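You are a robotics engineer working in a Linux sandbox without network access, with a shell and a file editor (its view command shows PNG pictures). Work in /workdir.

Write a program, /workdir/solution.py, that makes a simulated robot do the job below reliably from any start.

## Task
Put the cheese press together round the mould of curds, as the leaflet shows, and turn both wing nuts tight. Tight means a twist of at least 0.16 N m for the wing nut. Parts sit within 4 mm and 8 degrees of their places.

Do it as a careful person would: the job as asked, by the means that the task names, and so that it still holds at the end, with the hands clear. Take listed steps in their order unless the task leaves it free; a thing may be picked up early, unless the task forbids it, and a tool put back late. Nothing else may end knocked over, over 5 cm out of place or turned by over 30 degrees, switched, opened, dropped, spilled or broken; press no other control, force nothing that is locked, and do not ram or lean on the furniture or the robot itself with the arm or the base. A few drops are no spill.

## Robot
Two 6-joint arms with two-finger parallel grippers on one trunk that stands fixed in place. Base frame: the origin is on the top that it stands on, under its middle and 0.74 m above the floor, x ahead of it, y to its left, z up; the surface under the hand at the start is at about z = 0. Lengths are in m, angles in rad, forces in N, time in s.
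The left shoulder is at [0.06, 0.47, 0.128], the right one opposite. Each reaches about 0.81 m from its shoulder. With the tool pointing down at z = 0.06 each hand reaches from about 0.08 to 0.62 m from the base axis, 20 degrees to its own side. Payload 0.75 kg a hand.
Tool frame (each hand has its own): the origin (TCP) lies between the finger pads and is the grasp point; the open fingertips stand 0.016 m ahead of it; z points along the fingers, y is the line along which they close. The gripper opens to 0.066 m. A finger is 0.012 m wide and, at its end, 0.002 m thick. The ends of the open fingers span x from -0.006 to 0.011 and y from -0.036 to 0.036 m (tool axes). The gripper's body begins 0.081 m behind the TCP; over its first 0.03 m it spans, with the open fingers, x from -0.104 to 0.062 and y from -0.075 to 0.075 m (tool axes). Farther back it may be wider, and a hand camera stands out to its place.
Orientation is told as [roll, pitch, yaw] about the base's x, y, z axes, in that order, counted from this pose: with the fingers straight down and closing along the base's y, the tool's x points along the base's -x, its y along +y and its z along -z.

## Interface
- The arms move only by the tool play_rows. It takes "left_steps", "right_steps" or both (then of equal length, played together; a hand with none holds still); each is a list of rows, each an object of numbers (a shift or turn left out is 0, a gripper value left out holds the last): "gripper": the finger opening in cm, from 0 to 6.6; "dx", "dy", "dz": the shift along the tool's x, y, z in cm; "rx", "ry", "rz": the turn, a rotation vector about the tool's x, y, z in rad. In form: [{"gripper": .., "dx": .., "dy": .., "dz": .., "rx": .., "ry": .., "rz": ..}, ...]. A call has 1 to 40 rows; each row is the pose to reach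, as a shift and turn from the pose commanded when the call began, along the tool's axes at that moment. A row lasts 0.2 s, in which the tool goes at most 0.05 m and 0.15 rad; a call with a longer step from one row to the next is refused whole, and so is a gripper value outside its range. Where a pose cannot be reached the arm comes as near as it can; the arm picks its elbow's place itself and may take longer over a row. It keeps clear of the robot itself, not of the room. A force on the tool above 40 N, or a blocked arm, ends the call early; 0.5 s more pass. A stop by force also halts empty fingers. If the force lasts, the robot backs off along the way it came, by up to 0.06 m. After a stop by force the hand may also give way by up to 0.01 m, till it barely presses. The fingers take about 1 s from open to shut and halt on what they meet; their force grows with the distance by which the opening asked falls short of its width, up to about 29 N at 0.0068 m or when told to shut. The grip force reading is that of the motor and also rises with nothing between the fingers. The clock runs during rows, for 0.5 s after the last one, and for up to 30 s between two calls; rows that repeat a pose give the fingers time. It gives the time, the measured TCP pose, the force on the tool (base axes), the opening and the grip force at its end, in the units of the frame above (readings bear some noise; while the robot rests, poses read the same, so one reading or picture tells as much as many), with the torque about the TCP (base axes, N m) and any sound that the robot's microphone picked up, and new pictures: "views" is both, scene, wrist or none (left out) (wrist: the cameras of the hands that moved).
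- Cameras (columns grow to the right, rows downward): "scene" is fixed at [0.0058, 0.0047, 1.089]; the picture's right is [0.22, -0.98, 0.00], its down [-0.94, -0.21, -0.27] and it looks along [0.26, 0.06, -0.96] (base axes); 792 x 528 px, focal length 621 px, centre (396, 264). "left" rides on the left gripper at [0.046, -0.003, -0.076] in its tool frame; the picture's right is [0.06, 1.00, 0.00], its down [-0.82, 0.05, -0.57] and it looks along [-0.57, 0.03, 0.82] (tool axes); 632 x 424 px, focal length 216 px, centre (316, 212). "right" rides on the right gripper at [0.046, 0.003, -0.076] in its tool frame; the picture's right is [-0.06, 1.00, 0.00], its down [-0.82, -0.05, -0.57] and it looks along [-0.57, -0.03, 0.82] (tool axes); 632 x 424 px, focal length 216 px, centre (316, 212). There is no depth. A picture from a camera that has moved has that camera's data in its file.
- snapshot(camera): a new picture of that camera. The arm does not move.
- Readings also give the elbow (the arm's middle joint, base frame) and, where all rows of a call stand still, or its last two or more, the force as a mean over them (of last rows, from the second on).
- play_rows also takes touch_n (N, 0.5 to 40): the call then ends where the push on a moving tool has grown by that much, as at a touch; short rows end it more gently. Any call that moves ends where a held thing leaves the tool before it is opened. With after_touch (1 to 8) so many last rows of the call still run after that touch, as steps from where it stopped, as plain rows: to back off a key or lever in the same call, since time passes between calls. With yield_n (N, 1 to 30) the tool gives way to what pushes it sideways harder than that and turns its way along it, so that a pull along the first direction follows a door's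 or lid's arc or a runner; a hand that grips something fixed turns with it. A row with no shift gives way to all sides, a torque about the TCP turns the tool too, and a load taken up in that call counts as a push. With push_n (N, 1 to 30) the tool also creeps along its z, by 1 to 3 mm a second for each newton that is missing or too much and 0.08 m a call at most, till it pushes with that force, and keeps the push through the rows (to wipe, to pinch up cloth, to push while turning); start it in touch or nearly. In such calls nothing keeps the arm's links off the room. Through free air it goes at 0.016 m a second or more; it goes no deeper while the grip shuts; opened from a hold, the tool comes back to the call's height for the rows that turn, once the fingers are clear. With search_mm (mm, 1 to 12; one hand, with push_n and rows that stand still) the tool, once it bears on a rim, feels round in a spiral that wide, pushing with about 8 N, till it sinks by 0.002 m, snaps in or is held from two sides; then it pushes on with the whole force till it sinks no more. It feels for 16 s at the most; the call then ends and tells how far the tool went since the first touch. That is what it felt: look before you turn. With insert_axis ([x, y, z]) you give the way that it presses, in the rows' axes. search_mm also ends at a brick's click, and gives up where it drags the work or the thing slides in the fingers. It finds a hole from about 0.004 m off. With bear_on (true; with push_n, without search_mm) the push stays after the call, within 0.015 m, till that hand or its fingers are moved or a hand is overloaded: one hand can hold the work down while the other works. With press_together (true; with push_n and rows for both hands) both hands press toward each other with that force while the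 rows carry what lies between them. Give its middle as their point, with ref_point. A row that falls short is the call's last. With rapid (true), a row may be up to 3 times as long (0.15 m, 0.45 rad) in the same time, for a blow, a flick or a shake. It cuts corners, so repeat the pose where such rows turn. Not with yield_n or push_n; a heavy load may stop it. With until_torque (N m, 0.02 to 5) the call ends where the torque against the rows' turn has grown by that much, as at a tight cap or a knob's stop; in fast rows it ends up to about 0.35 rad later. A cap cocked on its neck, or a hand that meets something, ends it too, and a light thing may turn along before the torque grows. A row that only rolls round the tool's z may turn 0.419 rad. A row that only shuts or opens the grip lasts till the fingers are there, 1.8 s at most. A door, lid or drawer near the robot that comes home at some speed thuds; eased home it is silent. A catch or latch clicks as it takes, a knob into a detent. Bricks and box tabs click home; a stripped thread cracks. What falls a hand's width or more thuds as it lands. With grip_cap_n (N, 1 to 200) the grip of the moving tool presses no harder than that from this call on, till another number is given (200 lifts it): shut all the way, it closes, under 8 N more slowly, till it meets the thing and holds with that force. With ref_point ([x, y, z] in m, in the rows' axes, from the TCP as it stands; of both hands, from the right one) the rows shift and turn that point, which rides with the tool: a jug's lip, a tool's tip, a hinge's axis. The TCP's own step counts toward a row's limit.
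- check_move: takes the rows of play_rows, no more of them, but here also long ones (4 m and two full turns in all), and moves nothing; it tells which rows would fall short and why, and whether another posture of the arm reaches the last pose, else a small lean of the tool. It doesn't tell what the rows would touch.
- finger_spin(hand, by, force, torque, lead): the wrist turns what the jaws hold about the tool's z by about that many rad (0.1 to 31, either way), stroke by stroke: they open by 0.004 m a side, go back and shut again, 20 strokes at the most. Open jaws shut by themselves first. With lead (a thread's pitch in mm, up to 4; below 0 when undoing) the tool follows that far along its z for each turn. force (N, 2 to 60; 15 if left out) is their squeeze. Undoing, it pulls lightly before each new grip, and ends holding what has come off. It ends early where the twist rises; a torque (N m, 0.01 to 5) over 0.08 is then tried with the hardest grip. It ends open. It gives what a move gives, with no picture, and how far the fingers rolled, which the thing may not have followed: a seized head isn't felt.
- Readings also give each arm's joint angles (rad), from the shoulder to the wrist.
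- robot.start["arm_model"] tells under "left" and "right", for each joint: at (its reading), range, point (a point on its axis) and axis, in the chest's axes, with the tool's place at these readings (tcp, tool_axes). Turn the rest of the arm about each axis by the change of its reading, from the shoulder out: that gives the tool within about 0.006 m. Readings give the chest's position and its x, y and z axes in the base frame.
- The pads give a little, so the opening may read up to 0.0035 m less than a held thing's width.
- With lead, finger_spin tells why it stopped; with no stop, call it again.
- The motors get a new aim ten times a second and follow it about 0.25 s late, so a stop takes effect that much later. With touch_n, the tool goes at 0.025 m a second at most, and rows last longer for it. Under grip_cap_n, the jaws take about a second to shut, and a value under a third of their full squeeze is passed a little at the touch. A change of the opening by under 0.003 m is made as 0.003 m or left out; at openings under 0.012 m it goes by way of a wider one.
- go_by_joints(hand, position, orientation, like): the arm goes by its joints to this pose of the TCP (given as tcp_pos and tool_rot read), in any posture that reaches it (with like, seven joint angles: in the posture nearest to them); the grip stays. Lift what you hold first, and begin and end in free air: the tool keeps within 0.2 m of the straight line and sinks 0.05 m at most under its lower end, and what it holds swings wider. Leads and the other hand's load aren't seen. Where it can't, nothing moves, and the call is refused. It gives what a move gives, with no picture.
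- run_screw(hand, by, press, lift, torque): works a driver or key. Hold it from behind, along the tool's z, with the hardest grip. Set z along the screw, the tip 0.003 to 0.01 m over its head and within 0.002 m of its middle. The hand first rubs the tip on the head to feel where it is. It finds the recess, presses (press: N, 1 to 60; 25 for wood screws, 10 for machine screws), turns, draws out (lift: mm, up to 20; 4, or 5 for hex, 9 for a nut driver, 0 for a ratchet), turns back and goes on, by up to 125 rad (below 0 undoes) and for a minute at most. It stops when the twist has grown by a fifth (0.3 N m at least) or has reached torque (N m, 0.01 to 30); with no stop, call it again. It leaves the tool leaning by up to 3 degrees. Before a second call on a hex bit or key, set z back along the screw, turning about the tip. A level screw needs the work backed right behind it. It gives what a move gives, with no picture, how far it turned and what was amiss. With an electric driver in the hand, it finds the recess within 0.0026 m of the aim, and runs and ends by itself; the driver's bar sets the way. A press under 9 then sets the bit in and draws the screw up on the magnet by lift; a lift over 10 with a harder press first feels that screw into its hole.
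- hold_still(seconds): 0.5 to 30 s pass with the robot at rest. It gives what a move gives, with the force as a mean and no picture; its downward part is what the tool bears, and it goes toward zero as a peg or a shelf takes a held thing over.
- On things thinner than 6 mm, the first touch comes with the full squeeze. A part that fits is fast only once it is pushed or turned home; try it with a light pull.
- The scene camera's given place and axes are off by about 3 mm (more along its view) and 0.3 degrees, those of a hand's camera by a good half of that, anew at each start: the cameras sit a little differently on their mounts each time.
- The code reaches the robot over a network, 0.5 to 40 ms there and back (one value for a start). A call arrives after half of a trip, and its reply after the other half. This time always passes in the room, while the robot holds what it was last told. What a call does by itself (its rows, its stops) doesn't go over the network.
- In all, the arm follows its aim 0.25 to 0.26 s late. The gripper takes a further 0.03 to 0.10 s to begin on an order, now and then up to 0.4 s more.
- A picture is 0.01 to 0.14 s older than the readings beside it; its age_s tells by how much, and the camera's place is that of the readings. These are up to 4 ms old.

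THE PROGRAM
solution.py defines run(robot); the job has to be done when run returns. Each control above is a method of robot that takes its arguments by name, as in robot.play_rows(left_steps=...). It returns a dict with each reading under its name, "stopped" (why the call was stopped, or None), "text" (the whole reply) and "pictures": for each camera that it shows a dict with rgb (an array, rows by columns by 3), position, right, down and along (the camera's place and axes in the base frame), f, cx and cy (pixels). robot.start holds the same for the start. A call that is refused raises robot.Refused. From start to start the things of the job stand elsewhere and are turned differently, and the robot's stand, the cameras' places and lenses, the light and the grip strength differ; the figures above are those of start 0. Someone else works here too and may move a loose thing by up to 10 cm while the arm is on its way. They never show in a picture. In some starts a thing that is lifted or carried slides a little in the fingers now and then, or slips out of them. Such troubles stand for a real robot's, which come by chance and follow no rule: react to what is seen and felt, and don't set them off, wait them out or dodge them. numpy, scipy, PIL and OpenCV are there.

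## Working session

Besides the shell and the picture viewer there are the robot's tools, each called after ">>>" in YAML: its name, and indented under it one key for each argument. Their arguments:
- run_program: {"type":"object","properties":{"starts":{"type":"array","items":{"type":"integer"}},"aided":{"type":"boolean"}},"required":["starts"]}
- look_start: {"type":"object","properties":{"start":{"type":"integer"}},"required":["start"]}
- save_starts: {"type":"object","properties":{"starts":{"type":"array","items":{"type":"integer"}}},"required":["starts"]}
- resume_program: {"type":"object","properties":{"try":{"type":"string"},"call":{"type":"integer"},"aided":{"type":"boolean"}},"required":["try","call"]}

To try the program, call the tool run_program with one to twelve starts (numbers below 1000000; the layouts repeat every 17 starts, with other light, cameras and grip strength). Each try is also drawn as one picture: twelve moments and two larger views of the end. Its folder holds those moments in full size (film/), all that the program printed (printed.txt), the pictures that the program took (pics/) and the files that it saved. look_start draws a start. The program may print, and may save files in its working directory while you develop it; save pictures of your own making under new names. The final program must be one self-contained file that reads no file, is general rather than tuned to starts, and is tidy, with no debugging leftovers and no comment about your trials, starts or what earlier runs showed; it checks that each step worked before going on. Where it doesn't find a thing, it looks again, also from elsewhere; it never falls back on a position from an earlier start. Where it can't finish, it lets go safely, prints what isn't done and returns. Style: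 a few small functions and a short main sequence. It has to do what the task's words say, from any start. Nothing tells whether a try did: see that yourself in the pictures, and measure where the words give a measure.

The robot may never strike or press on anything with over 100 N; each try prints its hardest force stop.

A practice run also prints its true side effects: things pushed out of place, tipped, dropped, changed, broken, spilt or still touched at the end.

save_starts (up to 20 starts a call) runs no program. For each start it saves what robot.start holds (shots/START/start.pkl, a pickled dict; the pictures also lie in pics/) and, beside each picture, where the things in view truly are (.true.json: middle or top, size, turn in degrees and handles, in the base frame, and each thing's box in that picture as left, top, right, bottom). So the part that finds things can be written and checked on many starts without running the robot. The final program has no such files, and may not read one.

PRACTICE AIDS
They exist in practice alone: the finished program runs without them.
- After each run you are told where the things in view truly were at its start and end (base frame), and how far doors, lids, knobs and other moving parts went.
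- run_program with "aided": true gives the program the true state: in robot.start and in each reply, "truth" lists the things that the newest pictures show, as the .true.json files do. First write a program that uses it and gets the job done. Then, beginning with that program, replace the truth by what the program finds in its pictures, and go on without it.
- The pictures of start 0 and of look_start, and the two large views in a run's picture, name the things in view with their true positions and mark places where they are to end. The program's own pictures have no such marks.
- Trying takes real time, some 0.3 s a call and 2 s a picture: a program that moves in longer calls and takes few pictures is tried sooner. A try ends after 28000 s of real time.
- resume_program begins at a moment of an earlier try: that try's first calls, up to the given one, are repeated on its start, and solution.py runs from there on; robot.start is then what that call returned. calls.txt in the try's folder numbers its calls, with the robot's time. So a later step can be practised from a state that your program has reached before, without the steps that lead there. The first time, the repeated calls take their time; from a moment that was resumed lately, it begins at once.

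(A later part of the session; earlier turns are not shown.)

```bash
cd /workdir && cat src/c_sight.py src/d_arm.py
```

```text
# ---------------------------------------------------------------- pictures

def sample(image, pixels):
    pixels = pixels.astype(np.float32)
    return cv2.remap(image, pixels[..., 0], pixels[..., 1], cv2.INTER_LINEAR, borderMode=cv2.BORDER_REPLICATE)


def camera_pose(picture):
    axes = np.array([picture["right"], picture["down"], picture["along"]], float).T
    return pose(picture["position"], turn(cv2.Rodrigues(axes)[0]))


class View:
    """A picture, the pose of its camera, and the things that are known to stand in front of it."""

    def __init__(self, picture, T=None, front=(), table=None):
        self.T = camera_pose(picture) if T is None else T
        self.front = list(front)
        self.f, self.centre = picture["f"], np.array([picture["cx"], picture["cy"]]) - 0.5
        self.image = np.asarray(picture["rgb"], np.float32)
        self.size = np.array(self.image.shape[1::-1])
        smooth = cv2.GaussianBlur(self.image, (0, 0), 0.7)
        red, green, blue = cv2.split(np.log(smooth + 8))
        a, b, self.light = red - green, blue - green, smooth.max(2)
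        if table is None:
            greenish = (a < -0.12) & (abs(b + 0.2) < 0.25) & (abs(self.light - 150) < 85)
            table = np.median(a[greenish]), np.median(b[greenish])
        self.table, self.a, self.b = table, a - table[0], b - table[1]
        self.maps = {}

    def likeness(self, colour):
        """For each pixel, from 0 to 1, how well it matches a colour."""
        if colour not in self.maps:
            if colour is None:
                like = 0 * self.light
            elif colour == "black":
                like = np.clip((70 - self.light) / 25, 0, 1)
            else:
                a, b, wide_a, wide_b = COLOURS[colour]
                like = np.exp(-0.5 * (((self.a - a) / wide_a) ** 2 + ((self.b - b) / wide_b) ** 2) ** 2)
                like *= np.clip((self.light - 18) / 20, 0, 1)
            self.maps[colour] = like.astype(np.float32)
        return self.maps[colour]

    def project(self, points):
        local = apply(inv(self.T), points)
        depth = local[..., 2]
        return self.centre + self.f * local[..., :2] / np.maximum(depth, 1e-4)[..., None], depth

    def rays(self, pixels):
        """Directions through pixels, scaled to a depth of one."""
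        flat = (np.asarray(pixels) - self.centre) / self.f
        return np.concatenate([flat, np.ones_like(flat[..., :1])], -1) @ self.T[:3, :3].T

    def shows(self, pixels, border=4):
        return ((pixels > border) & (pixels < self.size - 1 - border)).all(-1)

    def cast(self, pixels, things):
        """The depth and colour of the first solid that each pixel's ray meets."""
        rays = self.rays(pixels)
        depth, colour = np.full(len(rays), np.inf), np.full(len(rays), "table", object)
        for shape, T in things:
            eye, local = apply(inv(T), self.T[:3, 3]), rays @ T[:3, :3]
            for solid in shape:
                if solid.hole:
                    continue
                slope = local @ solid.planes[:, :3].T + 1e-12
                t = -(solid.planes[:, :3] @ eye + solid.planes[:, 3]) / slope
                enter, leave = np.where(slope < 0, t, 0).max(1), np.where(slope > 0, t, 9).min(1)
                hit = (enter < leave) & (enter < depth)
                depth[hit], colour[hit] = enter[hit], solid.colour
        return depth, colour


class Outline:
    """The visible outline of a shape in a view: points on the shape, pixels, normals, colours."""

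    def __init__(self, view, shape, T, others=(), spacing=3.0):
        pieces = [self.trace(view, solid, T, spacing) for solid in shape]
        pieces = [piece for piece in pieces if piece] or [(np.zeros((0, 3)), np.zeros((0, 2)), [], [])]
        points, normals, colours, holes = (np.concatenate(column) for column in zip(*pieces))
        pixels, depth = view.project(apply(T, points))
        seen = view.shows(pixels)
        behind, beyond = view.cast(pixels + normals, [(shape, T)])
        seen &= (behind > depth - 2.5 * MM) & ((beyond != colours) | (behind > depth + 4 * MM) | (holes > 0))
        for offset in (-2, 3):
            seen &= view.cast(pixels + offset * normals, [*view.front, *others])[0] > depth - 3 * MM
        self.points, self.pixels = points[seen], pixels[seen]
        self.colours = colours[seen]
        self.normals = normals[seen] * np.where(holes[seen] > 0, -1, 1)[:, None]

    @staticmethod
    def trace(view, solid, T, spacing):
        pixels, depth = view.project(apply(T, solid.corners))
        if depth.min() < 0.012:
            return None
        order = cv2.convexHull(pixels.astype(np.float32), returnPoints=False).ravel()
        order = np.r_[order, order[0]]
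        sides = np.diff(pixels[order], axis=0)
        lengths = norm(sides, axis=1) + 1e-9
        n = int(np.clip(lengths.sum() / spacing, 6, 160))
        at = np.interp((np.arange(n) + 0.5) / n * lengths.sum(), np.r_[0, lengths.cumsum()], np.arange(len(order)))
        k, share = at.astype(int), at % 1
        a, b = order[k], order[k + 1]
        share = (share * depth[a] / (share * depth[a] + (1 - share) * depth[b]))[:, None]
        normals = sides[k][:, ::-1] * [1, -1] / lengths[k, None]
        points = solid.corners[a] * (1 - share) + solid.corners[b] * share
        return points, normals, np.full(n, solid.colour, object), np.full(n, solid.hole)

    def along(self, view, pixels):
        """How well pixels (one row for each outline point) match that point's colour."""
        like = np.zeros(pixels.shape[:2], np.float32)
        for colour in set(self.colours):
            rows = self.colours == colour
            like[rows] = sample(view.likeness(colour), pixels[rows])
        return like

    def edges(self, view, reach):
        """How far along each normal the picture's edge lies, and how much to trust it."""
        steps = np.arange(-reach - 2.5, reach + 2.6, 0.5)
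        line = self.pixels[:, None] + steps[:, None] * self.normals[:, None]
        side = self.normals[:, None, ::-1] * [1, -1]
        profile = sum(sample(view.image, line + k * side) for k in (-1, 0, 1)) / 3
        slope = norm(gaussian_filter1d(profile, 1.2, axis=1, order=1), axis=2)
        like = self.along(view, line)
        inside, outside = np.roll(like, 4, 1), np.roll(like, -4, 1)
        trust = np.clip(slope / 6, 0, 1) * np.clip(0.2 + 0.2 * inside + inside - outside, 0.02, 1)
        peak = (slope >= np.roll(slope, 1, 1)) & (slope > np.roll(slope, -1, 1)) & (abs(steps) <= reach)
        best = (peak * trust * slope ** 0.5 * np.exp(-0.5 * (steps / reach) ** 2)).argmax(1).clip(1, len(steps) - 2)
        rows = np.arange(len(best))
        before, at, after = (slope[rows, best + k] for k in (-1, 0, 1))
        fine = np.clip(0.5 * (before - after) / np.minimum(before - 2 * at + after, -1e-6), -1, 1)
        return steps[best] + fine / 2, (peak * trust)[rows, best]


class Fit:
    """A shape's pose refined till its outline lies on the picture's edges.

    spread is how far the first guess may be off (three shifts, three turns).  support tells which
    share of the outline was found; information is what the picture alone says about the pose.
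    """

    def __init__(self, view, shape, T, spread, others=(), reaches=(6, 4, 2.5, 2)):
        guess, prior = T, np.diag(1 / np.asarray(spread, float) ** 2)
        self.T, self.support, self.count, self.information = T, 0.0, 0, np.zeros((6, 6))
        for reach in reaches:
            outline = Outline(view, shape, T, others)
            if len(outline.points) < 6:
                return
            offsets, trust = outline.edges(view, reach)
            for _ in range(4):
                miss, slopes = self.linearise(view, outline, T)
                miss = offsets - miss
                weight = trust / (1 + (miss / max(0.5, reach / 4)) ** 2) / 0.4 ** 2
                self.information = slopes.T @ (slopes * weight[:, None])
                step = np.linalg.solve(self.information + prior, slopes.T @ (weight * miss) + prior @ change(T, guess))
                T = moved(T, step[:3], step[3:])
        self.T, self.count = T, len(miss)
        self.support = float(np.mean((abs(miss) < 1) * np.clip(trust / 0.35, 0, 1)))

    @staticmethod
    def linearise(view, outline, T):
        points = apply(T, outline.points)
        pixels, depth = view.project(points)
        flat = (pixels - view.centre) / view.f
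        pull = np.c_[outline.normals, -(outline.normals * flat).sum(1)] * (view.f / depth)[:, None] @ view.T[:3, :3].T
        return ((pixels - outline.pixels) * outline.normals).sum(1), np.c_[pull, np.cross(points - T[:3, 3], pull)]


def best_shift(view, shape, T, reach, others=()):
    """The shift in the picture, up to reach pixels, that lays the outline best on its colours."""
    outline = Outline(view, shape, T, others, spacing=5)
    if len(outline.points) < 6:
        return np.zeros(2)
    steps = np.linspace(-reach, reach, 2 * min(int(reach), 22) + 1)
    shifts = np.array(list(itertools.product(steps, steps)))
    band = 1.5 + steps[1] - steps[0]
    inside, outside = (outline.along(view, (outline.pixels + k * outline.normals)[:, None] + shifts)
                       for k in (-band, band))
    return shifts[((inside - outside).mean(0) - 0.03 * (norm(shifts, axis=1) / reach) ** 2).argmax()]


def locate(view, shape, T, spread, reach, others=()):
    """Fits a shape whose place in the picture may be off by up to reach pixels."""
    while reach > 5:
        pixel, depth = view.project(T[:3, 3])
        T = moved(T, view.T[:3, 3] + depth * view.rays(pixel + best_shift(view, shape, T, reach, others)) - T[:3, 3])
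        reach /= 4
    return Fit(view, shape, T, spread, others)


# ---------------------------------------------------------------- the arms

UPPER_ARM, FOREARM, HAND = np.array([0.0596, 0.3]), 0.3, 0.1997
JOINT_RANGE = np.array([[-3.0, -1.75, 0.5, -2.6, 0.2, -3.0], [3.0, 1.19, 3.0, 2.6, 2.12, 3.0]])
OPEN = 0.066
PARKED = (0, 0.22, 0.28, 0, 0, 0)
# What calibration finds for an arm, and how far each is expected to lie from its usual value:
# joint offsets, sag of three joints, shift and tilt of the arm's foot, shift and turn of the camera.
USUAL = np.zeros(20)
UNUSUAL = np.r_[0.025, 0.01, 0.01, 0.05, 0.025, 0.05, [0.001] * 3, [2.5 * MM] * 3, [0.005] * 2, [0.8 * MM] * 3, [0.003] * 3]


def read_turn(angles):
    roll, pitch, yaw = angles
    return turn(Z * yaw) @ turn(Y * pitch) @ turn(X * roll) @ DOWN


def turn_angles(R):
    R = R @ DOWN
    return [float(a) for a in (np.arctan2(R[2, 1], R[2, 2]), -np.arcsin(R[2, 0]), np.arctan2(R[1, 0], R[0, 0]))]


class Arm:
    """One arm: its kinematics as calibrated, its camera, and moves that allow for joint friction."""

    def __init__(self, robot, side):
        self.robot, self.side = robot, side
        self.sign = 1 if side == "left" else -1
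        self.senses = np.array([-self.sign, 1, 1, -self.sign, 1, -self.sign])
        start = robot.start
        self.shoulder = np.array(start["arm_model"][side]["point"][1]) + Z * start["chest position"][2]
        self.table = View(start["pictures"][side]).table
        self.held, self.grasp = None, None
        self.take(start)
        self.aim = self.q.copy()
        self.camera = inv(self.forward(self.q)) @ camera_pose(start["pictures"][side])
        self.tune(USUAL)

    def tune(self, values):
        self.offset, self.sag, shift, tilt, camera = np.split(values, [6, 9, 12, 14])
        self.foot = pose(self.shoulder + shift, turn([*tilt, 0])) @ pose(-self.shoulder)
        self.mount = moved(self.camera, camera[:3], camera[3:])

    # kinematics

    def forward(self, q):
        R = turn(Z * q[0])
        elbow = self.shoulder + R @ turn(Y * q[1]) @ [UPPER_ARM[0], 0, UPPER_ARM[1]]
        R = R @ turn(Y * (q[1] + q[2]))
        wrist = elbow + FOREARM * R[:, 2]
        R = R @ turn(Z * q[3]) @ turn(Y * q[4]) @ turn(Z * q[5])
        return pose(wrist + HAND * R[:, 2], R)

    def slopes(self, q):
        T = self.forward(q)
        return np.array([change(T, self.forward(q + step)) for step in 1e-5 * np.eye(6)]).T / 1e-5

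    def inverse(self, T):
        """The elbow-up joint angles for a pose; beyond its reach the elbow comes out straight."""
        wrist = T[:3, 3] - HAND * T[:3, 2] - self.shoulder
        upper, kink = norm(UPPER_ARM), np.arctan2(*UPPER_ARM)
        bend = np.arccos(np.clip((wrist @ wrist - upper ** 2 - FOREARM ** 2) / (2 * upper * FOREARM), -1, 1))
        rise = np.arctan2(norm(wrist[:2]), wrist[2]) - np.arctan2(FOREARM * np.sin(bend), upper + FOREARM * np.cos(bend))
        R = turn(-Y * (rise + bend)) @ turn(-Z * bearing(wrist)) @ T[:3, :3]
        return np.array([bearing(wrist), rise - kink, bend + kink, np.arctan2(R[1, 2], R[0, 2]),
                         np.arccos(np.clip(R[2, 2], -1, 1)), np.arctan2(R[2, 1], -R[2, 0])])

    def weights(self, q):
        """The torque that weight puts on the shoulder, the elbow and the wrist."""
        upper = UPPER_ARM @ [np.cos(q[1]), np.sin(q[1])]
        fore, hand = FOREARM * np.sin(q[1] + q[2]), HAND * np.sin(q[1] + q[2] + q[4])
        return 9.81 * np.cumsum([0.34 * hand, 1.32 * fore, 2.1 * upper])[::-1]

    def error(self, q):
        """How far the true joint angles lie from the readings: fixed offsets and sag under weight."""
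        return self.offset + np.insert(self.sag * self.weights(q), [0, 2, 3], 0)

    def trail(self, q):
        """How far each joint comes to rest from its aim on average, and how far friction adds to that."""
        shoulder, elbow, wrist = self.weights(q)
        return (np.array([0, 2.5 * shoulder, 2.7 * elbow, 0, 4 * wrist, 0]) * 1e-3,
                np.array([4, 2 + 1.8 * abs(shoulder), 3 + 2.6 * abs(elbow), 2.5, 2.5, 4]) * 1e-3)

    def solve(self, T):
        """The readings at which the hand truly has pose T."""
        true = self.inverse(inv(self.foot) @ T)
        return true - self.error(true - self.error(true))

    def strain(self, T):
        """How awkward a pose is for this arm: small where it is easy, infinite where it is out of reach."""
        q = self.solve(T)
        room = np.minimum(q - JOINT_RANGE[0], JOINT_RANGE[1] - q)
        return np.inf if room.min() < 0 else float((0.12 / (room + 0.1)).sum() + 0.03 * q[5] ** 2)

    def reaches(self, T):
        return self.strain(T) < np.inf

    def body(self, T, gap):
        """Points on the forearm, the hand and what it holds."""
        finger = FINGER_SKIN + Y * gap / 2
        points = [HAND_SKIN, finger, finger * [1, -1, 1]]
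        if self.held:
            points.append(apply(self.grasp, self.held.skin))
        q, wrist = self.inverse(T), T[:3, 3] - HAND * T[:3, 2]
        back = turn(Z * q[0]) @ turn(Y * (q[1] + q[2])) @ -Z
        return np.vstack([apply(T, np.vstack(points)), wrist - 0.045 * Z + np.outer(np.arange(0, FOREARM, 0.02), back)])

    def hand_at(self, q):
        return self.foot @ self.forward(q + self.error(q))

    @property
    def hand(self):
        return self.hand_at(self.q)

    def stance(self, T):
        """A hand pose as bearing, distance and height from the arm's foot, heading, bank and tilt."""
        out = T[:3, 3] - self.shoulder
        R = turn(-Z * bearing(out)) @ T[:3, :3] @ DOWN
        return np.array([bearing(out), norm(out[:2]), T[2, 3], np.arctan2(-R[0, 1], R[1, 1]),
                         np.arcsin(np.clip(R[2, 1], -1, 1)), np.arctan2(R[2, 0], R[2, 2])])

    def posed(self, stance):
        towards, distance, height, heading, bank, tilt = stance
        position = [*self.shoulder[:2] + distance * turn(Z * towards)[:2, 0], height]
        return pose(position, turn(Z * (towards + heading)) @ turn(X * bank) @ turn(-Y * tilt) @ DOWN)

    def sweep(self, A, B):
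        """The poses after A up to B, along an arc round the arm's foot."""
        a, b = self.stance(A), self.stance(B)
        n = int(np.ceil(max(norm((b - a)[:3] * [max(a[1], b[1]), 1, 1]) / 0.03, abs(b - a)[[0, 3, 4, 5]].sum() / 0.11, 1)))
        return [self.posed(a + (b - a) * k / n) for k in range(1, n + 1)]

    # readings and pictures

    def take(self, reply):
        """Takes in the readings; the joint angles are sharpened by the pose, which has other noise."""
        side = self.side
        T = pose(reply[side + "_tcp_pos"], read_turn(reply[side + "_tool_rot"]))
        q = np.delete(reply[side + "_joint angles"], 2) * self.senses
        weight = 1 / np.repeat([0.15 * MM, 1.2e-3, 0.5e-3], [3, 3, 6])
        slopes = np.vstack([self.slopes(q), np.eye(6)]) * weight[:, None]
        self.q = q + np.linalg.lstsq(slopes, np.r_[change(self.forward(q), T), [0] * 6] * weight)[0]
        self.gap = reply[side + "_finger_gap"]
        self.force, self.torque = np.array(reply[side + "_ft_force"]), np.array(reply[side + "_torque"])

    def fingers(self, hand, gap):
        return [(shape, hand @ pose(Y * side * gap / 2)) for side, shape in FINGERS.items()]

    def look(self):
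        return self.view(self.picture())

    def picture(self):
        return self.robot.snapshot(camera=self.side)["pictures"][self.side]

    def view(self, picture):
        return View(picture, self.hand @ self.mount, self.fingers(self.hand, self.gap), self.table)

    # calibration

    def find_mount(self, pictures):
        """Corrects the camera's place on the hand by where the open fingertips show."""
        tips = [finger(side, 15, OPEN / MM) for side in (1, -1)]
        spread = [3 * MM] * 3 + [0.2 * DEG] * 3
        fits = [Fit(View(p, self.camera, table=self.table), tips, np.eye(4), spread, reaches=(12, 8, 4, 2.5, 2))
                for p in pictures]
        shift = np.median([change(np.eye(4), fit.T) for fit in fits], axis=0)
        self.aim = self.q.copy()
        self.camera = inv(moved(np.eye(4), shift[:3], shift[3:])) @ self.camera
        self.tune(USUAL)

    # moves

    def reset(self, T):
        """Goes to T through free air by the joints, which makes the robot's aim known."""
        aim = self.solve(T)
        goal = self.forward(aim)
        self.take(self.robot.go_by_joints(hand=self.side, position=goal[:3, 3].tolist(),
                                          orientation=turn_angles(goal[:3, :3])))
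        self.aim = aim

    def play(self, aims, gap=None, **options):
        """Plays rows through the given joint aims; returns why the robot stopped early, if it did."""
        for first in range(0, len(aims), 40):
            back, rows = inv(self.forward(self.aim)), []
            for aim in aims[first:first + 40]:
                step = back @ self.forward(aim)
                values = np.r_[step[:3, 3] * 100, turn_vector(step[:3, :3])].tolist()
                rows.append(dict(zip(("dx", "dy", "dz", "rx", "ry", "rz"), values)))
                if gap is not None:
                    rows[-1]["gripper"] = float(gap * 100)
            reply = self.robot.play_rows(**{self.side + "_steps": rows}, **options)
            self.take(reply)
            self.aim = aim
            if reply["stopped"]:
                self.aim = self.q - self.trail(self.q)[0]
                return reply["stopped"]
        return None

    def follow(self, poses, gap=None):
        """Moves the hand through true poses, aiming each joint ahead by as much as it trails."""
        last, aims = self.q, []
        sag, friction = self.trail(last)
        lag = np.clip((self.aim + sag - last) / friction, -1, 1)
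        for T in poses:
            q = self.solve(T)
            sag, friction = self.trail(q)
            lag = np.clip(lag + (q - last) / 0.003, -1, 1)
            aims.append(q - sag + lag * friction)
            last = q
        return self.play(aims, gap)

    def go(self, T, step=0.02):
        return self.follow(between(self.hand, T, step))

    def nudge(self, *shifts, spin=(0, 0, 0)):
        """Moves the aim through these shifts from where it is, whatever the hand has made of it."""
        T = self.forward(self.aim)
        return self.play([self.inverse(moved(T, shift, spin)) for shift in shifts])

    def miss(self, T, point):
        """How far a point that rides with the hand lies from where it would be at T, and the turn left."""
        return apply(T, point) - apply(self.hand, point), change(self.hand, T)[3:]

    def correct(self, T, point, gain=(0.8, 0.8, 0.8), extra=(0, 0, 0)):
        shift, spin = self.miss(T, point)
        spin = spin * (0.7 if norm(spin) > 0.5 * DEG else 0)
        return self.nudge(shift * gain + extra - np.cross(spin, self.hand[:3, :3] @ point), spin=spin)

    def settle(self, T, within, point=(0, 0, 0), tries=8):
        """Corrects the aim till a point of the hand lies that near to its place at T (twice that in height)."""
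        for _ in range(tries):
            shift, spin = self.miss(T, point)
            if norm(shift * [1, 1, 0.5]) < within and norm(spin) < 0.5 * DEG + 8 * within:
                return
            self.correct(T, point)

    def set_gap(self, gap):
        self.play([self.aim], gap)
        self.play([self.aim] * 2)
```

```bash
cd /workdir && cat src/e_room.py src/f_calibrate.py src/h_handle.py
```

```text
# ---------------------------------------------------------------- the table and what stands on it

class Part:
    """One part of the press.  Once it is fitted, seat is its pose on the base."""

    def __init__(self, kind, T):
        self.kind, self.T, self.seat = kind, T, None
        self.shape = SHAPES[kind]
        self.skin = skin(self.shape, 0.012)


def outlines(shape, T):
    """Each solid as an upright prism with a rounded rectangle under it: place, turn, half sides, radius, top."""
    for solid in shape:
        if not solid.hole:
            corners = apply(T, solid.corners).astype(np.float32)
            (x, y), (a, b), angle = cv2.minAreaRect(corners[:, :2].copy())
            centre, radius = cv2.minEnclosingCircle(corners[:, :2].copy())
            round_one = np.pi * radius ** 2 < a * b
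            yield (*((*centre, 0, 0, 0, radius) if round_one else (x, y, angle * DEG, a / 2, b / 2, 0)), corners[:, 2].max())


class Obstacles:
    """Things to keep clear of, the table among them."""

    def __init__(self, things, table=True):
        self.table = table
        self.prisms = np.array([prism for shape, T in things for prism in outlines(shape, T)], np.float32)

    def distance(self, points):
        low, high = points.min(0), points.max(0)
        x, y, _, a, b, radius, top = self.prisms.T
        span = np.hypot(a, b) + radius + 0.04
        near = (x + span > low[0]) & (x - span < high[0]) & (y + span > low[1]) & (y - span < high[1]) & (top + 0.04 > low[2])
        x, y, angle, a, b, radius, top = self.prisms[near].T
        px, py, pz = points.astype(np.float32).T[..., None]
        cos, sin = np.cos(angle), np.sin(angle)
        u, v = abs((px - x) * cos + (py - y) * sin) - a, abs((py - y) * cos - (px - x) * sin) - b
        aside = np.hypot(u.clip(0), v.clip(0)) - radius
        return min(np.maximum(aside, pz - top).min(initial=0.04), low[2] if self.table else 1)


class Room:
    """The arms, the parts and the fixed things, and ways for the arms between them."""

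    def __init__(self, robot):
        self.robot, self.arms = robot, [Arm(robot, side) for side in ("left", "right")]
        self.parts, self.base = [], None
        self.fixed = [(CAMERA_POST, np.eye(4))] + [(ARM_FOOT, pose([*arm.shoulder[:2], 0])) for arm in self.arms]
        self.random = np.random.default_rng(0)

    def things(self, *skip):
        """The parts as shapes and poses, a held one where it is now."""
        for arm in self.arms:
            if arm.held:
                arm.held.T = arm.hand @ arm.grasp
        return [(part.shape, part.T) for part in self.parts if part not in skip]

    def obstacles(self, *skip, table=True):
        return Obstacles(self.fixed + self.things(*skip), table)

    def fitted(self):
        return [part for part in self.parts if part.seat is not None]

    def move_base(self, T):
        for part in self.fitted():
            part.T = T @ part.seat

    def route(self, arm, A, B, gap, tries=150):
        """Poses from A to B that keep the arm and its load clear of everything, or None."""
        obstacles = self.obstacles(arm.held)
        ends = [(T, 0.7 * obstacles.distance(arm.body(T, gap)) - 2 * MM) for T in (A, B)]

        def clear(T):
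            needed = min(margin, *(room + 0.2 * norm(T[:3, 3] - end[:3, 3]) for end, room in ends))
            return obstacles.distance(arm.body(T, gap)) >= needed

        for margin, count in ((0.025, 20), (0.015, tries)):
            for stops in itertools.islice(self.detours(arm, arm.stance(A), arm.stance(B)), count):
                legs = [arm.sweep(P, Q) for P, Q in zip([A] + stops, stops + [B])]
                poses = [T for leg in legs for T in leg + leg[-1:]]
                if (all(map(clear, poses[::-3])) and all(map(arm.reaches, poses)) and all(map(clear, poses))
                        and abs(np.diff([arm.solve(T) for T in [A] + poses], axis=0)).max() < 0.4):
                    return poses
        return None

    def detours(self, arm, a, b):
        """Stops to try on the way between two stances: none, then ever higher ones, then any."""
        def raised(stance, height, scatter):
            stance = stance + scatter * self.random.normal(size=6) * [0.2, 0.07, 0, 0.7, 0, 0 if arm.held else 0.3]
            stance[1:3] = max(stance[1], 0.2), max(stance[2], height)
            while stance[1] > 0.3 and not arm.reaches(arm.posed(stance)):
                stance[1] -= 0.02
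            return arm.posed(stance)

        yield []
        for height in np.arange(0.08, 0.36, 0.04):
            yield [raised(a, height, 0), raised(b, height, 0)]
        while True:
            height = self.random.uniform(0.1, 0.34)
            yield [raised(stance, height, self.random.integers(2)) for stance in (a, a, b, b)][self.random.integers(2):]

    def travel(self, arm, T, gap=None):
        poses = self.route(arm, arm.hand, T, max(arm.gap, gap or 0), 400)
        if poses is None:
            raise Setback("there is no clear way for the %s arm" % arm.side)
        stopped = arm.follow(poses, gap)
        if stopped:
            raise Setback("the %s arm was stopped: %s" % (arm.side, stopped))

    def park(self, arm):
        if norm(arm.hand[:3, 3] - arm.posed(PARKED)[:3, 3]) > 0.03:
            self.travel(arm, arm.posed(PARKED), OPEN)


# ---------------------------------------------------------------- calibration

class Calibration:
    """Finds how both arms differ from their readings, and where the base stands, from views of it."""

    def __init__(self, arms, base):
        self.arms, self.first, self.views = arms, base, []
        self.spread = np.r_[5 * MM, 5 * MM, 2 * DEG, UNUSUAL, UNUSUAL]
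        self.values = np.zeros(len(self.spread))

    def add(self, arm, view, fit):
        floor = np.diag(np.repeat([0.25 * MM, 0.12 * DEG], 3) ** 2)
        weight = np.linalg.cholesky(inv(inv(fit.information + np.eye(6)) + floor)).T
        self.views.append((arm, arm.q, view.T, fit.T, weight))
        fitted = least_squares(self.misses, self.values, max_nfev=8)
        self.values = fitted.x
        return self.adopt(self.values)

    def adopt(self, values):
        base, *tunings = np.split(values * self.spread, [3, 3 + len(USUAL)])
        for arm, tuning in zip(self.arms, tunings):
            arm.tune(USUAL + tuning)
        return moved(self.first, [*base[:2], 0], Z * base[2])

    def misses(self, values):
        base, misses = self.adopt(values), [values]
        for arm, q, camera, seen, weight in self.views:
            miss = weight @ change(seen, camera @ inv(arm.hand_at(q) @ arm.mount) @ base)
            misses.append(miss / (1 + miss @ miss / 60) ** 0.25)
        return np.concatenate(misses)


def base_views(room, arm):
    """Endless, widely differing hand poses from which the arm's camera sees the whole base."""
    obstacles, middle = room.obstacles(), room.base.T[:3, 3]
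        for _ in range(3000):
            stance = arm.stance(pose(middle + room.random.uniform([-0.22, -0.05, 0.2], [0.1, 0.27, 0.3]) * [1, arm.sign, 1]))
            stance[3:] = (0, 1.3, 0, -1.3)[n % 4] + room.random.uniform(-0.6, 0.6), *room.random.uniform([-0.3, -0.1], [0.3, 0.8])
            T = arm.posed(stance)
            x, y, depth = apply(inv(T @ arm.mount), middle + 0.05 * Z)
            if (abs(x) < 0.5 * depth and -0.65 * depth < y < -0.15 * depth and arm.strain(T) < 1.6
                    and obstacles.distance(arm.body(T, OPEN)) >= 0.039):
                yield T
                break


def calibrate(room):
    """Learns both arms' errors by looking at the base from all round."""
    calibration = Calibration(room.arms, room.base.T)
    for arm in room.arms:
        good = 0
        for T in itertools.islice(base_views(room, arm), 24):
            room.travel(arm, T)
            view, spread, others = arm.look(), [0.02] * 3 + [0.1] * 3, room.things(room.base)
            fit = locate(view, BASE, room.base.T, spread, 40 if good < 3 else 12, others)
            fit = Fit(view, BASE, fit.T, spread, others)
            if fit.support > 0.62 and fit.count > 120:
                room.move_base(calibration.add(arm, view, fit))
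                good += 1
            if good == 10:
                break
        if good < 5:
            raise Setback("the %s arm could not be calibrated" % arm.side)
        room.park(arm)


# ---------------------------------------------------------------- picking up and putting down

# How each part may be gripped: the jaws' direction on it (degrees), the place (x, y), how low the
# fingertips go, how much of the fingers bears on it, its width there and the opening beforehand (mm).
GRIPS = {
    "tray": [(0, 0, side * 61.2, 4, 9, 3, 24) for side in (1, -1)],
    "dish": [(0, 0, side * 54.3, 12.5, 9.5, 3.5, 24) for side in (1, -1)],
    "mould": [(0, 0, side * 50.2, 56, 14, 3, 24) for side in (1, -1)],
    "follower": [(0, 0, 0, 14, 15, 26, 48)],
    "block": [(0, 0, 0, 15, 18, 48, 66)],
    "bar": [(0, x, 0, 5, 15, 36, 48) for x in (0, -25, 25)],
    "gauge": [(0, 0, 0, 52, 16, 8, 30), (90, 0, 0, 52, 16, 24, 44)],
    "spring": [(0, 0, 0, 14, 16, 19, 36)],
    "collar": [(0, 0, 0, 1, 7, 25, 42)],
}
TILTS = np.array([0, 12, 22, 32, 42, 55, -15, -30]) * DEG
HOVER = 0.035


class Grip:
    """A way to hold a part: the hand's pose on it, the part's width there and the opening beforehand."""

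    def __init__(self, tilt, direction, x, y, low, depth, width, opening):
        height = low + depth / 2 * np.cos(tilt) + 4.9 * abs(np.sin(tilt))
        on_part = upright([0, 0, 0], direction * DEG) @ pose(np.array([x, y, height]) * MM, turn(-Y * tilt) @ DOWN)
        self.T = on_part @ pose(np.array([-PAD_X, 0, depth / 2 - 16]) * MM)
        self.cost = 1.2 * tilt ** 2 + 0.5 * (tilt < 0) + abs(x) / 40
        self.width, self.opening = width * MM, opening * MM


def turns(kind):
    """The turns about its own axis that leave a part looking the same."""
    step = 180 if kind in ("bar", "gauge", "nut") else 15
    return [upright([0, 0, 0], angle * DEG) for angle in range(0, 360, step)]


def best_hold(arm, obstacles, kind, T, grip, rise):
    """The cost and the hand pose of the best way to hold a part at pose T and to lift it by rise."""
    hands = [T @ twist @ grip.T for twist in turns(kind)]
    options = sorted(((max(arm.strain(hand), arm.strain(moved(hand, Z * rise))), n) for n, hand in enumerate(hands)))
    best = (np.inf, None)
    for strain, n in options:
        if strain >= best[0]:
            break
        bodies = [arm.body(moved(hands[n], Z * rise * share), grip.opening) for share in (0, 0.5, 1)]
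        bulk = [body[:len(HAND_SKIN)] for body in bodies]
        room = min(*map(obstacles.distance, bulk), bulk[0][:, 2].min())
        cost = strain + 0.01 / max(room, 1e-6)
        if room > 0.005 and cost < best[0] and min(map(obstacles.distance, bodies)) > 0.003:
            best = (cost, hands[n])
    return best


def plans(room, part, goal, rise):
    """Ways to carry a part to its goal, the best first: cost, arm, grip, hand poses at both ends."""
    nest = [p for p in room.parts if (part.kind, p.kind) in (("dish", "tray"), ("follower", "mould"))]
    obstacles, found = room.obstacles(part, *nest, table=False), []
    for arm, tilt, numbers in itertools.product(room.arms, TILTS, GRIPS[part.kind]):
        grip = Grip(tilt, *numbers)
        picking, start = best_hold(arm, obstacles, part.kind, part.T, grip, HOVER)
        if picking < np.inf:
            putting, end = best_hold(arm, obstacles, part.kind, goal, grip, rise)
            if putting < np.inf:
                found.append((picking + 1.5 * putting + grip.cost, arm, grip, start, end))
    return sorted(found, key=lambda plan: plan[0])


STANDING = np.array([4 * MM, 4 * MM, 1 * MM, 0.25 * DEG, 0.25 * DEG, 5 * DEG])
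IN_HAND = np.array([2 * MM] * 3 + [3 * DEG] * 3)


def pick(room, arm, part, grip, hand):
    """Takes a part off the table with the given grip, from about this hand pose."""
    on_part = inv(part.T) @ hand
    room.travel(arm, moved(hand, Z * HOVER), grip.opening)
    view = arm.look()
    fit = locate(view, part.shape, part.T, STANDING, 20, room.things(part))
    note("pick", arm, view, part, fit)
    if fit.support < 0.5:
        raise Setback("the %s is not where it was" % part.kind)
    seen = fit.T if len(turns(part.kind)) == 2 else moved(part.T, fit.T[:3, 3] - part.T[:3, 3])
    part.T = levelled(seen, seen[2, 3])
    hand = part.T @ on_part
    arm.go(moved(hand, Z * 0.012))
    arm.settle(moved(hand, Z * 0.010), 1.5 * MM)
    sink(arm, hand, (0, 0, 0), 3 * MM)
    arm.settle(hand, 0.8 * MM, tries=3)
    say("at grasp", mm(change(arm.hand, hand)))
    arm.set_gap(0.0)
    say("gap", arm.gap, grip.width)
    arm.held, arm.grasp = part, inv(arm.hand) @ part.T
    arm.grasp[1, 3] = inv(on_part)[1, 3]
    arm.go(moved(arm.hand, Z * HOVER), 0.01)
    say("lifted, gap", arm.gap, "force", arm.force)


def sink(arm, T, point, step, give=4 * MM):
    """Lowers a point of the hand to its place at T, keeping it in line; tells how far above it stopped."""
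    lag = 0.0
    while lag < give:
        left = -arm.miss(T, point)[0][2]
        if left < 0.4 * MM:
            break
        down = min(step, left + 0.2 * MM)
        if arm.correct(T, point, (0.7, 0.7, 0), -Z * down):
            raise Setback("the %s arm was stopped on its way down" % arm.side)
        lag = max(0.0, lag + down - left - arm.miss(T, point)[0][2])
        say("   sink", arm.miss(T, point)[0] * 1e3, "lag %.1f" % (lag * 1e3), arm.force, level=2)
    return -arm.miss(T, point)[0][2]


def see_held(room, arm, view):
    part = arm.held
    others = room.things(part)
    fit = locate(view, part.shape, part.T, IN_HAND, 12, others)
    note("held", arm, view, part, fit)
    if fit.support > 0.45:
        seen = fit.T
        if len(turns(part.kind)) > 2:
            seen = moved(part.T, seen[:3, 3] - part.T[:3, 3], np.cross(part.T[:3, 2], seen[:3, 2]))
        arm.grasp = inv(arm.hand) @ seen


def see_base(room, arm, view):
    """Updates where the base stands, as this arm sees it now."""
    base = room.base
    fit = locate(view, BASE, base.T, [4 * MM, 4 * MM, 1.5 * MM, 0.3 * DEG, 0.3 * DEG, 2 * DEG], 8, room.things(base))
    note("base", arm, view, base, fit)
    if fit.support > 0.4:
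        room.move_base(fit.T)


def insert(room, arm, hand, seat, entry):
    """Lowers the held part onto its seat; entry is the height at which it begins to be guided."""
    part = arm.held
    seat = seat @ inv(room.base.T @ seat) @ hand @ arm.grasp
    seat = upright(seat[:3, 3] * 0 + wanted[0][:3, 3], bearing(seat[:, 0]) if len(turns(part.kind)) > 2 else
                   np.round(bearing(seat[:, 0]) / np.pi) * np.pi)
    over = moved(seat, Z * (entry - seat[2, 3]))
    room.travel(arm, room.base.T @ moved(over, Z * 0.03) @ inv(arm.grasp))
    for height in (0.03, 0.012):
        arm.go(room.base.T @ moved(over, Z * height) @ inv(arm.grasp))
        view = arm.look()
        see_held(room, arm, view)
        see_base(room, arm, view)
    point = arm.grasp[:3, 3]
    T = room.base.T @ over @ inv(arm.grasp)
    arm.go(moved(T, Z * 0.006))
    arm.settle(moved(T, Z * 0.004), 0.8 * MM, point)
    left = sink(arm, moved(T, -Z * 0.004), point, 1.5 * MM)
    say("entry: %.1f mm short" % (left * 1e3))
    for radius in (1.5 * MM, 2.5 * MM, 3.5 * MM, 4.5 * MM):
        if left < 1.5 * MM:
            break
        arm.nudge(*[radius * turn(Z * a)[:, 0] for a in np.linspace(0, 2 * np.pi, 13)], (0, 0, 0))
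        left = -arm.miss(moved(T, -Z * 0.004), point)[0][2]
        say("  circle", radius, arm.miss(moved(T, -Z * 0.004), point)[0] * 1e3)
    for _ in range(40):
        before = arm.hand[2, 3]
        arm.nudge(-Z * 0.002, -Z * 0.004)
        say("   down", apply(inv(room.base.T) @ arm.hand, point) * 1e3, arm.force, level=2)
        if before - arm.hand[2, 3] < 1 * MM:
            break
    say("seated at", apply(inv(room.base.T) @ arm.hand, point) * 1e3, "expected", seat[2, 3] * 1e3)
    room.things()
    rest = inv(room.base.T) @ part.T
    part.seat = levelled(rest, rest[2, 3])
    arm.nudge(Z * 0.004)
    arm.set_gap(min(OPEN, arm.gap + 0.014))
    arm.held = None
    arm.go(moved(arm.hand, Z * 0.04), 0.01)
    view = arm.look()
    see_base(room, arm, view)
    fit = Fit(view, part.shape, part.T, [2 * MM] * 3 + [1 * DEG] * 3, room.things(part))
    note("after", arm, view, part, fit)
    say("rests at", mm(change(np.eye(4), inv(room.base.T) @ fit.T)))
```

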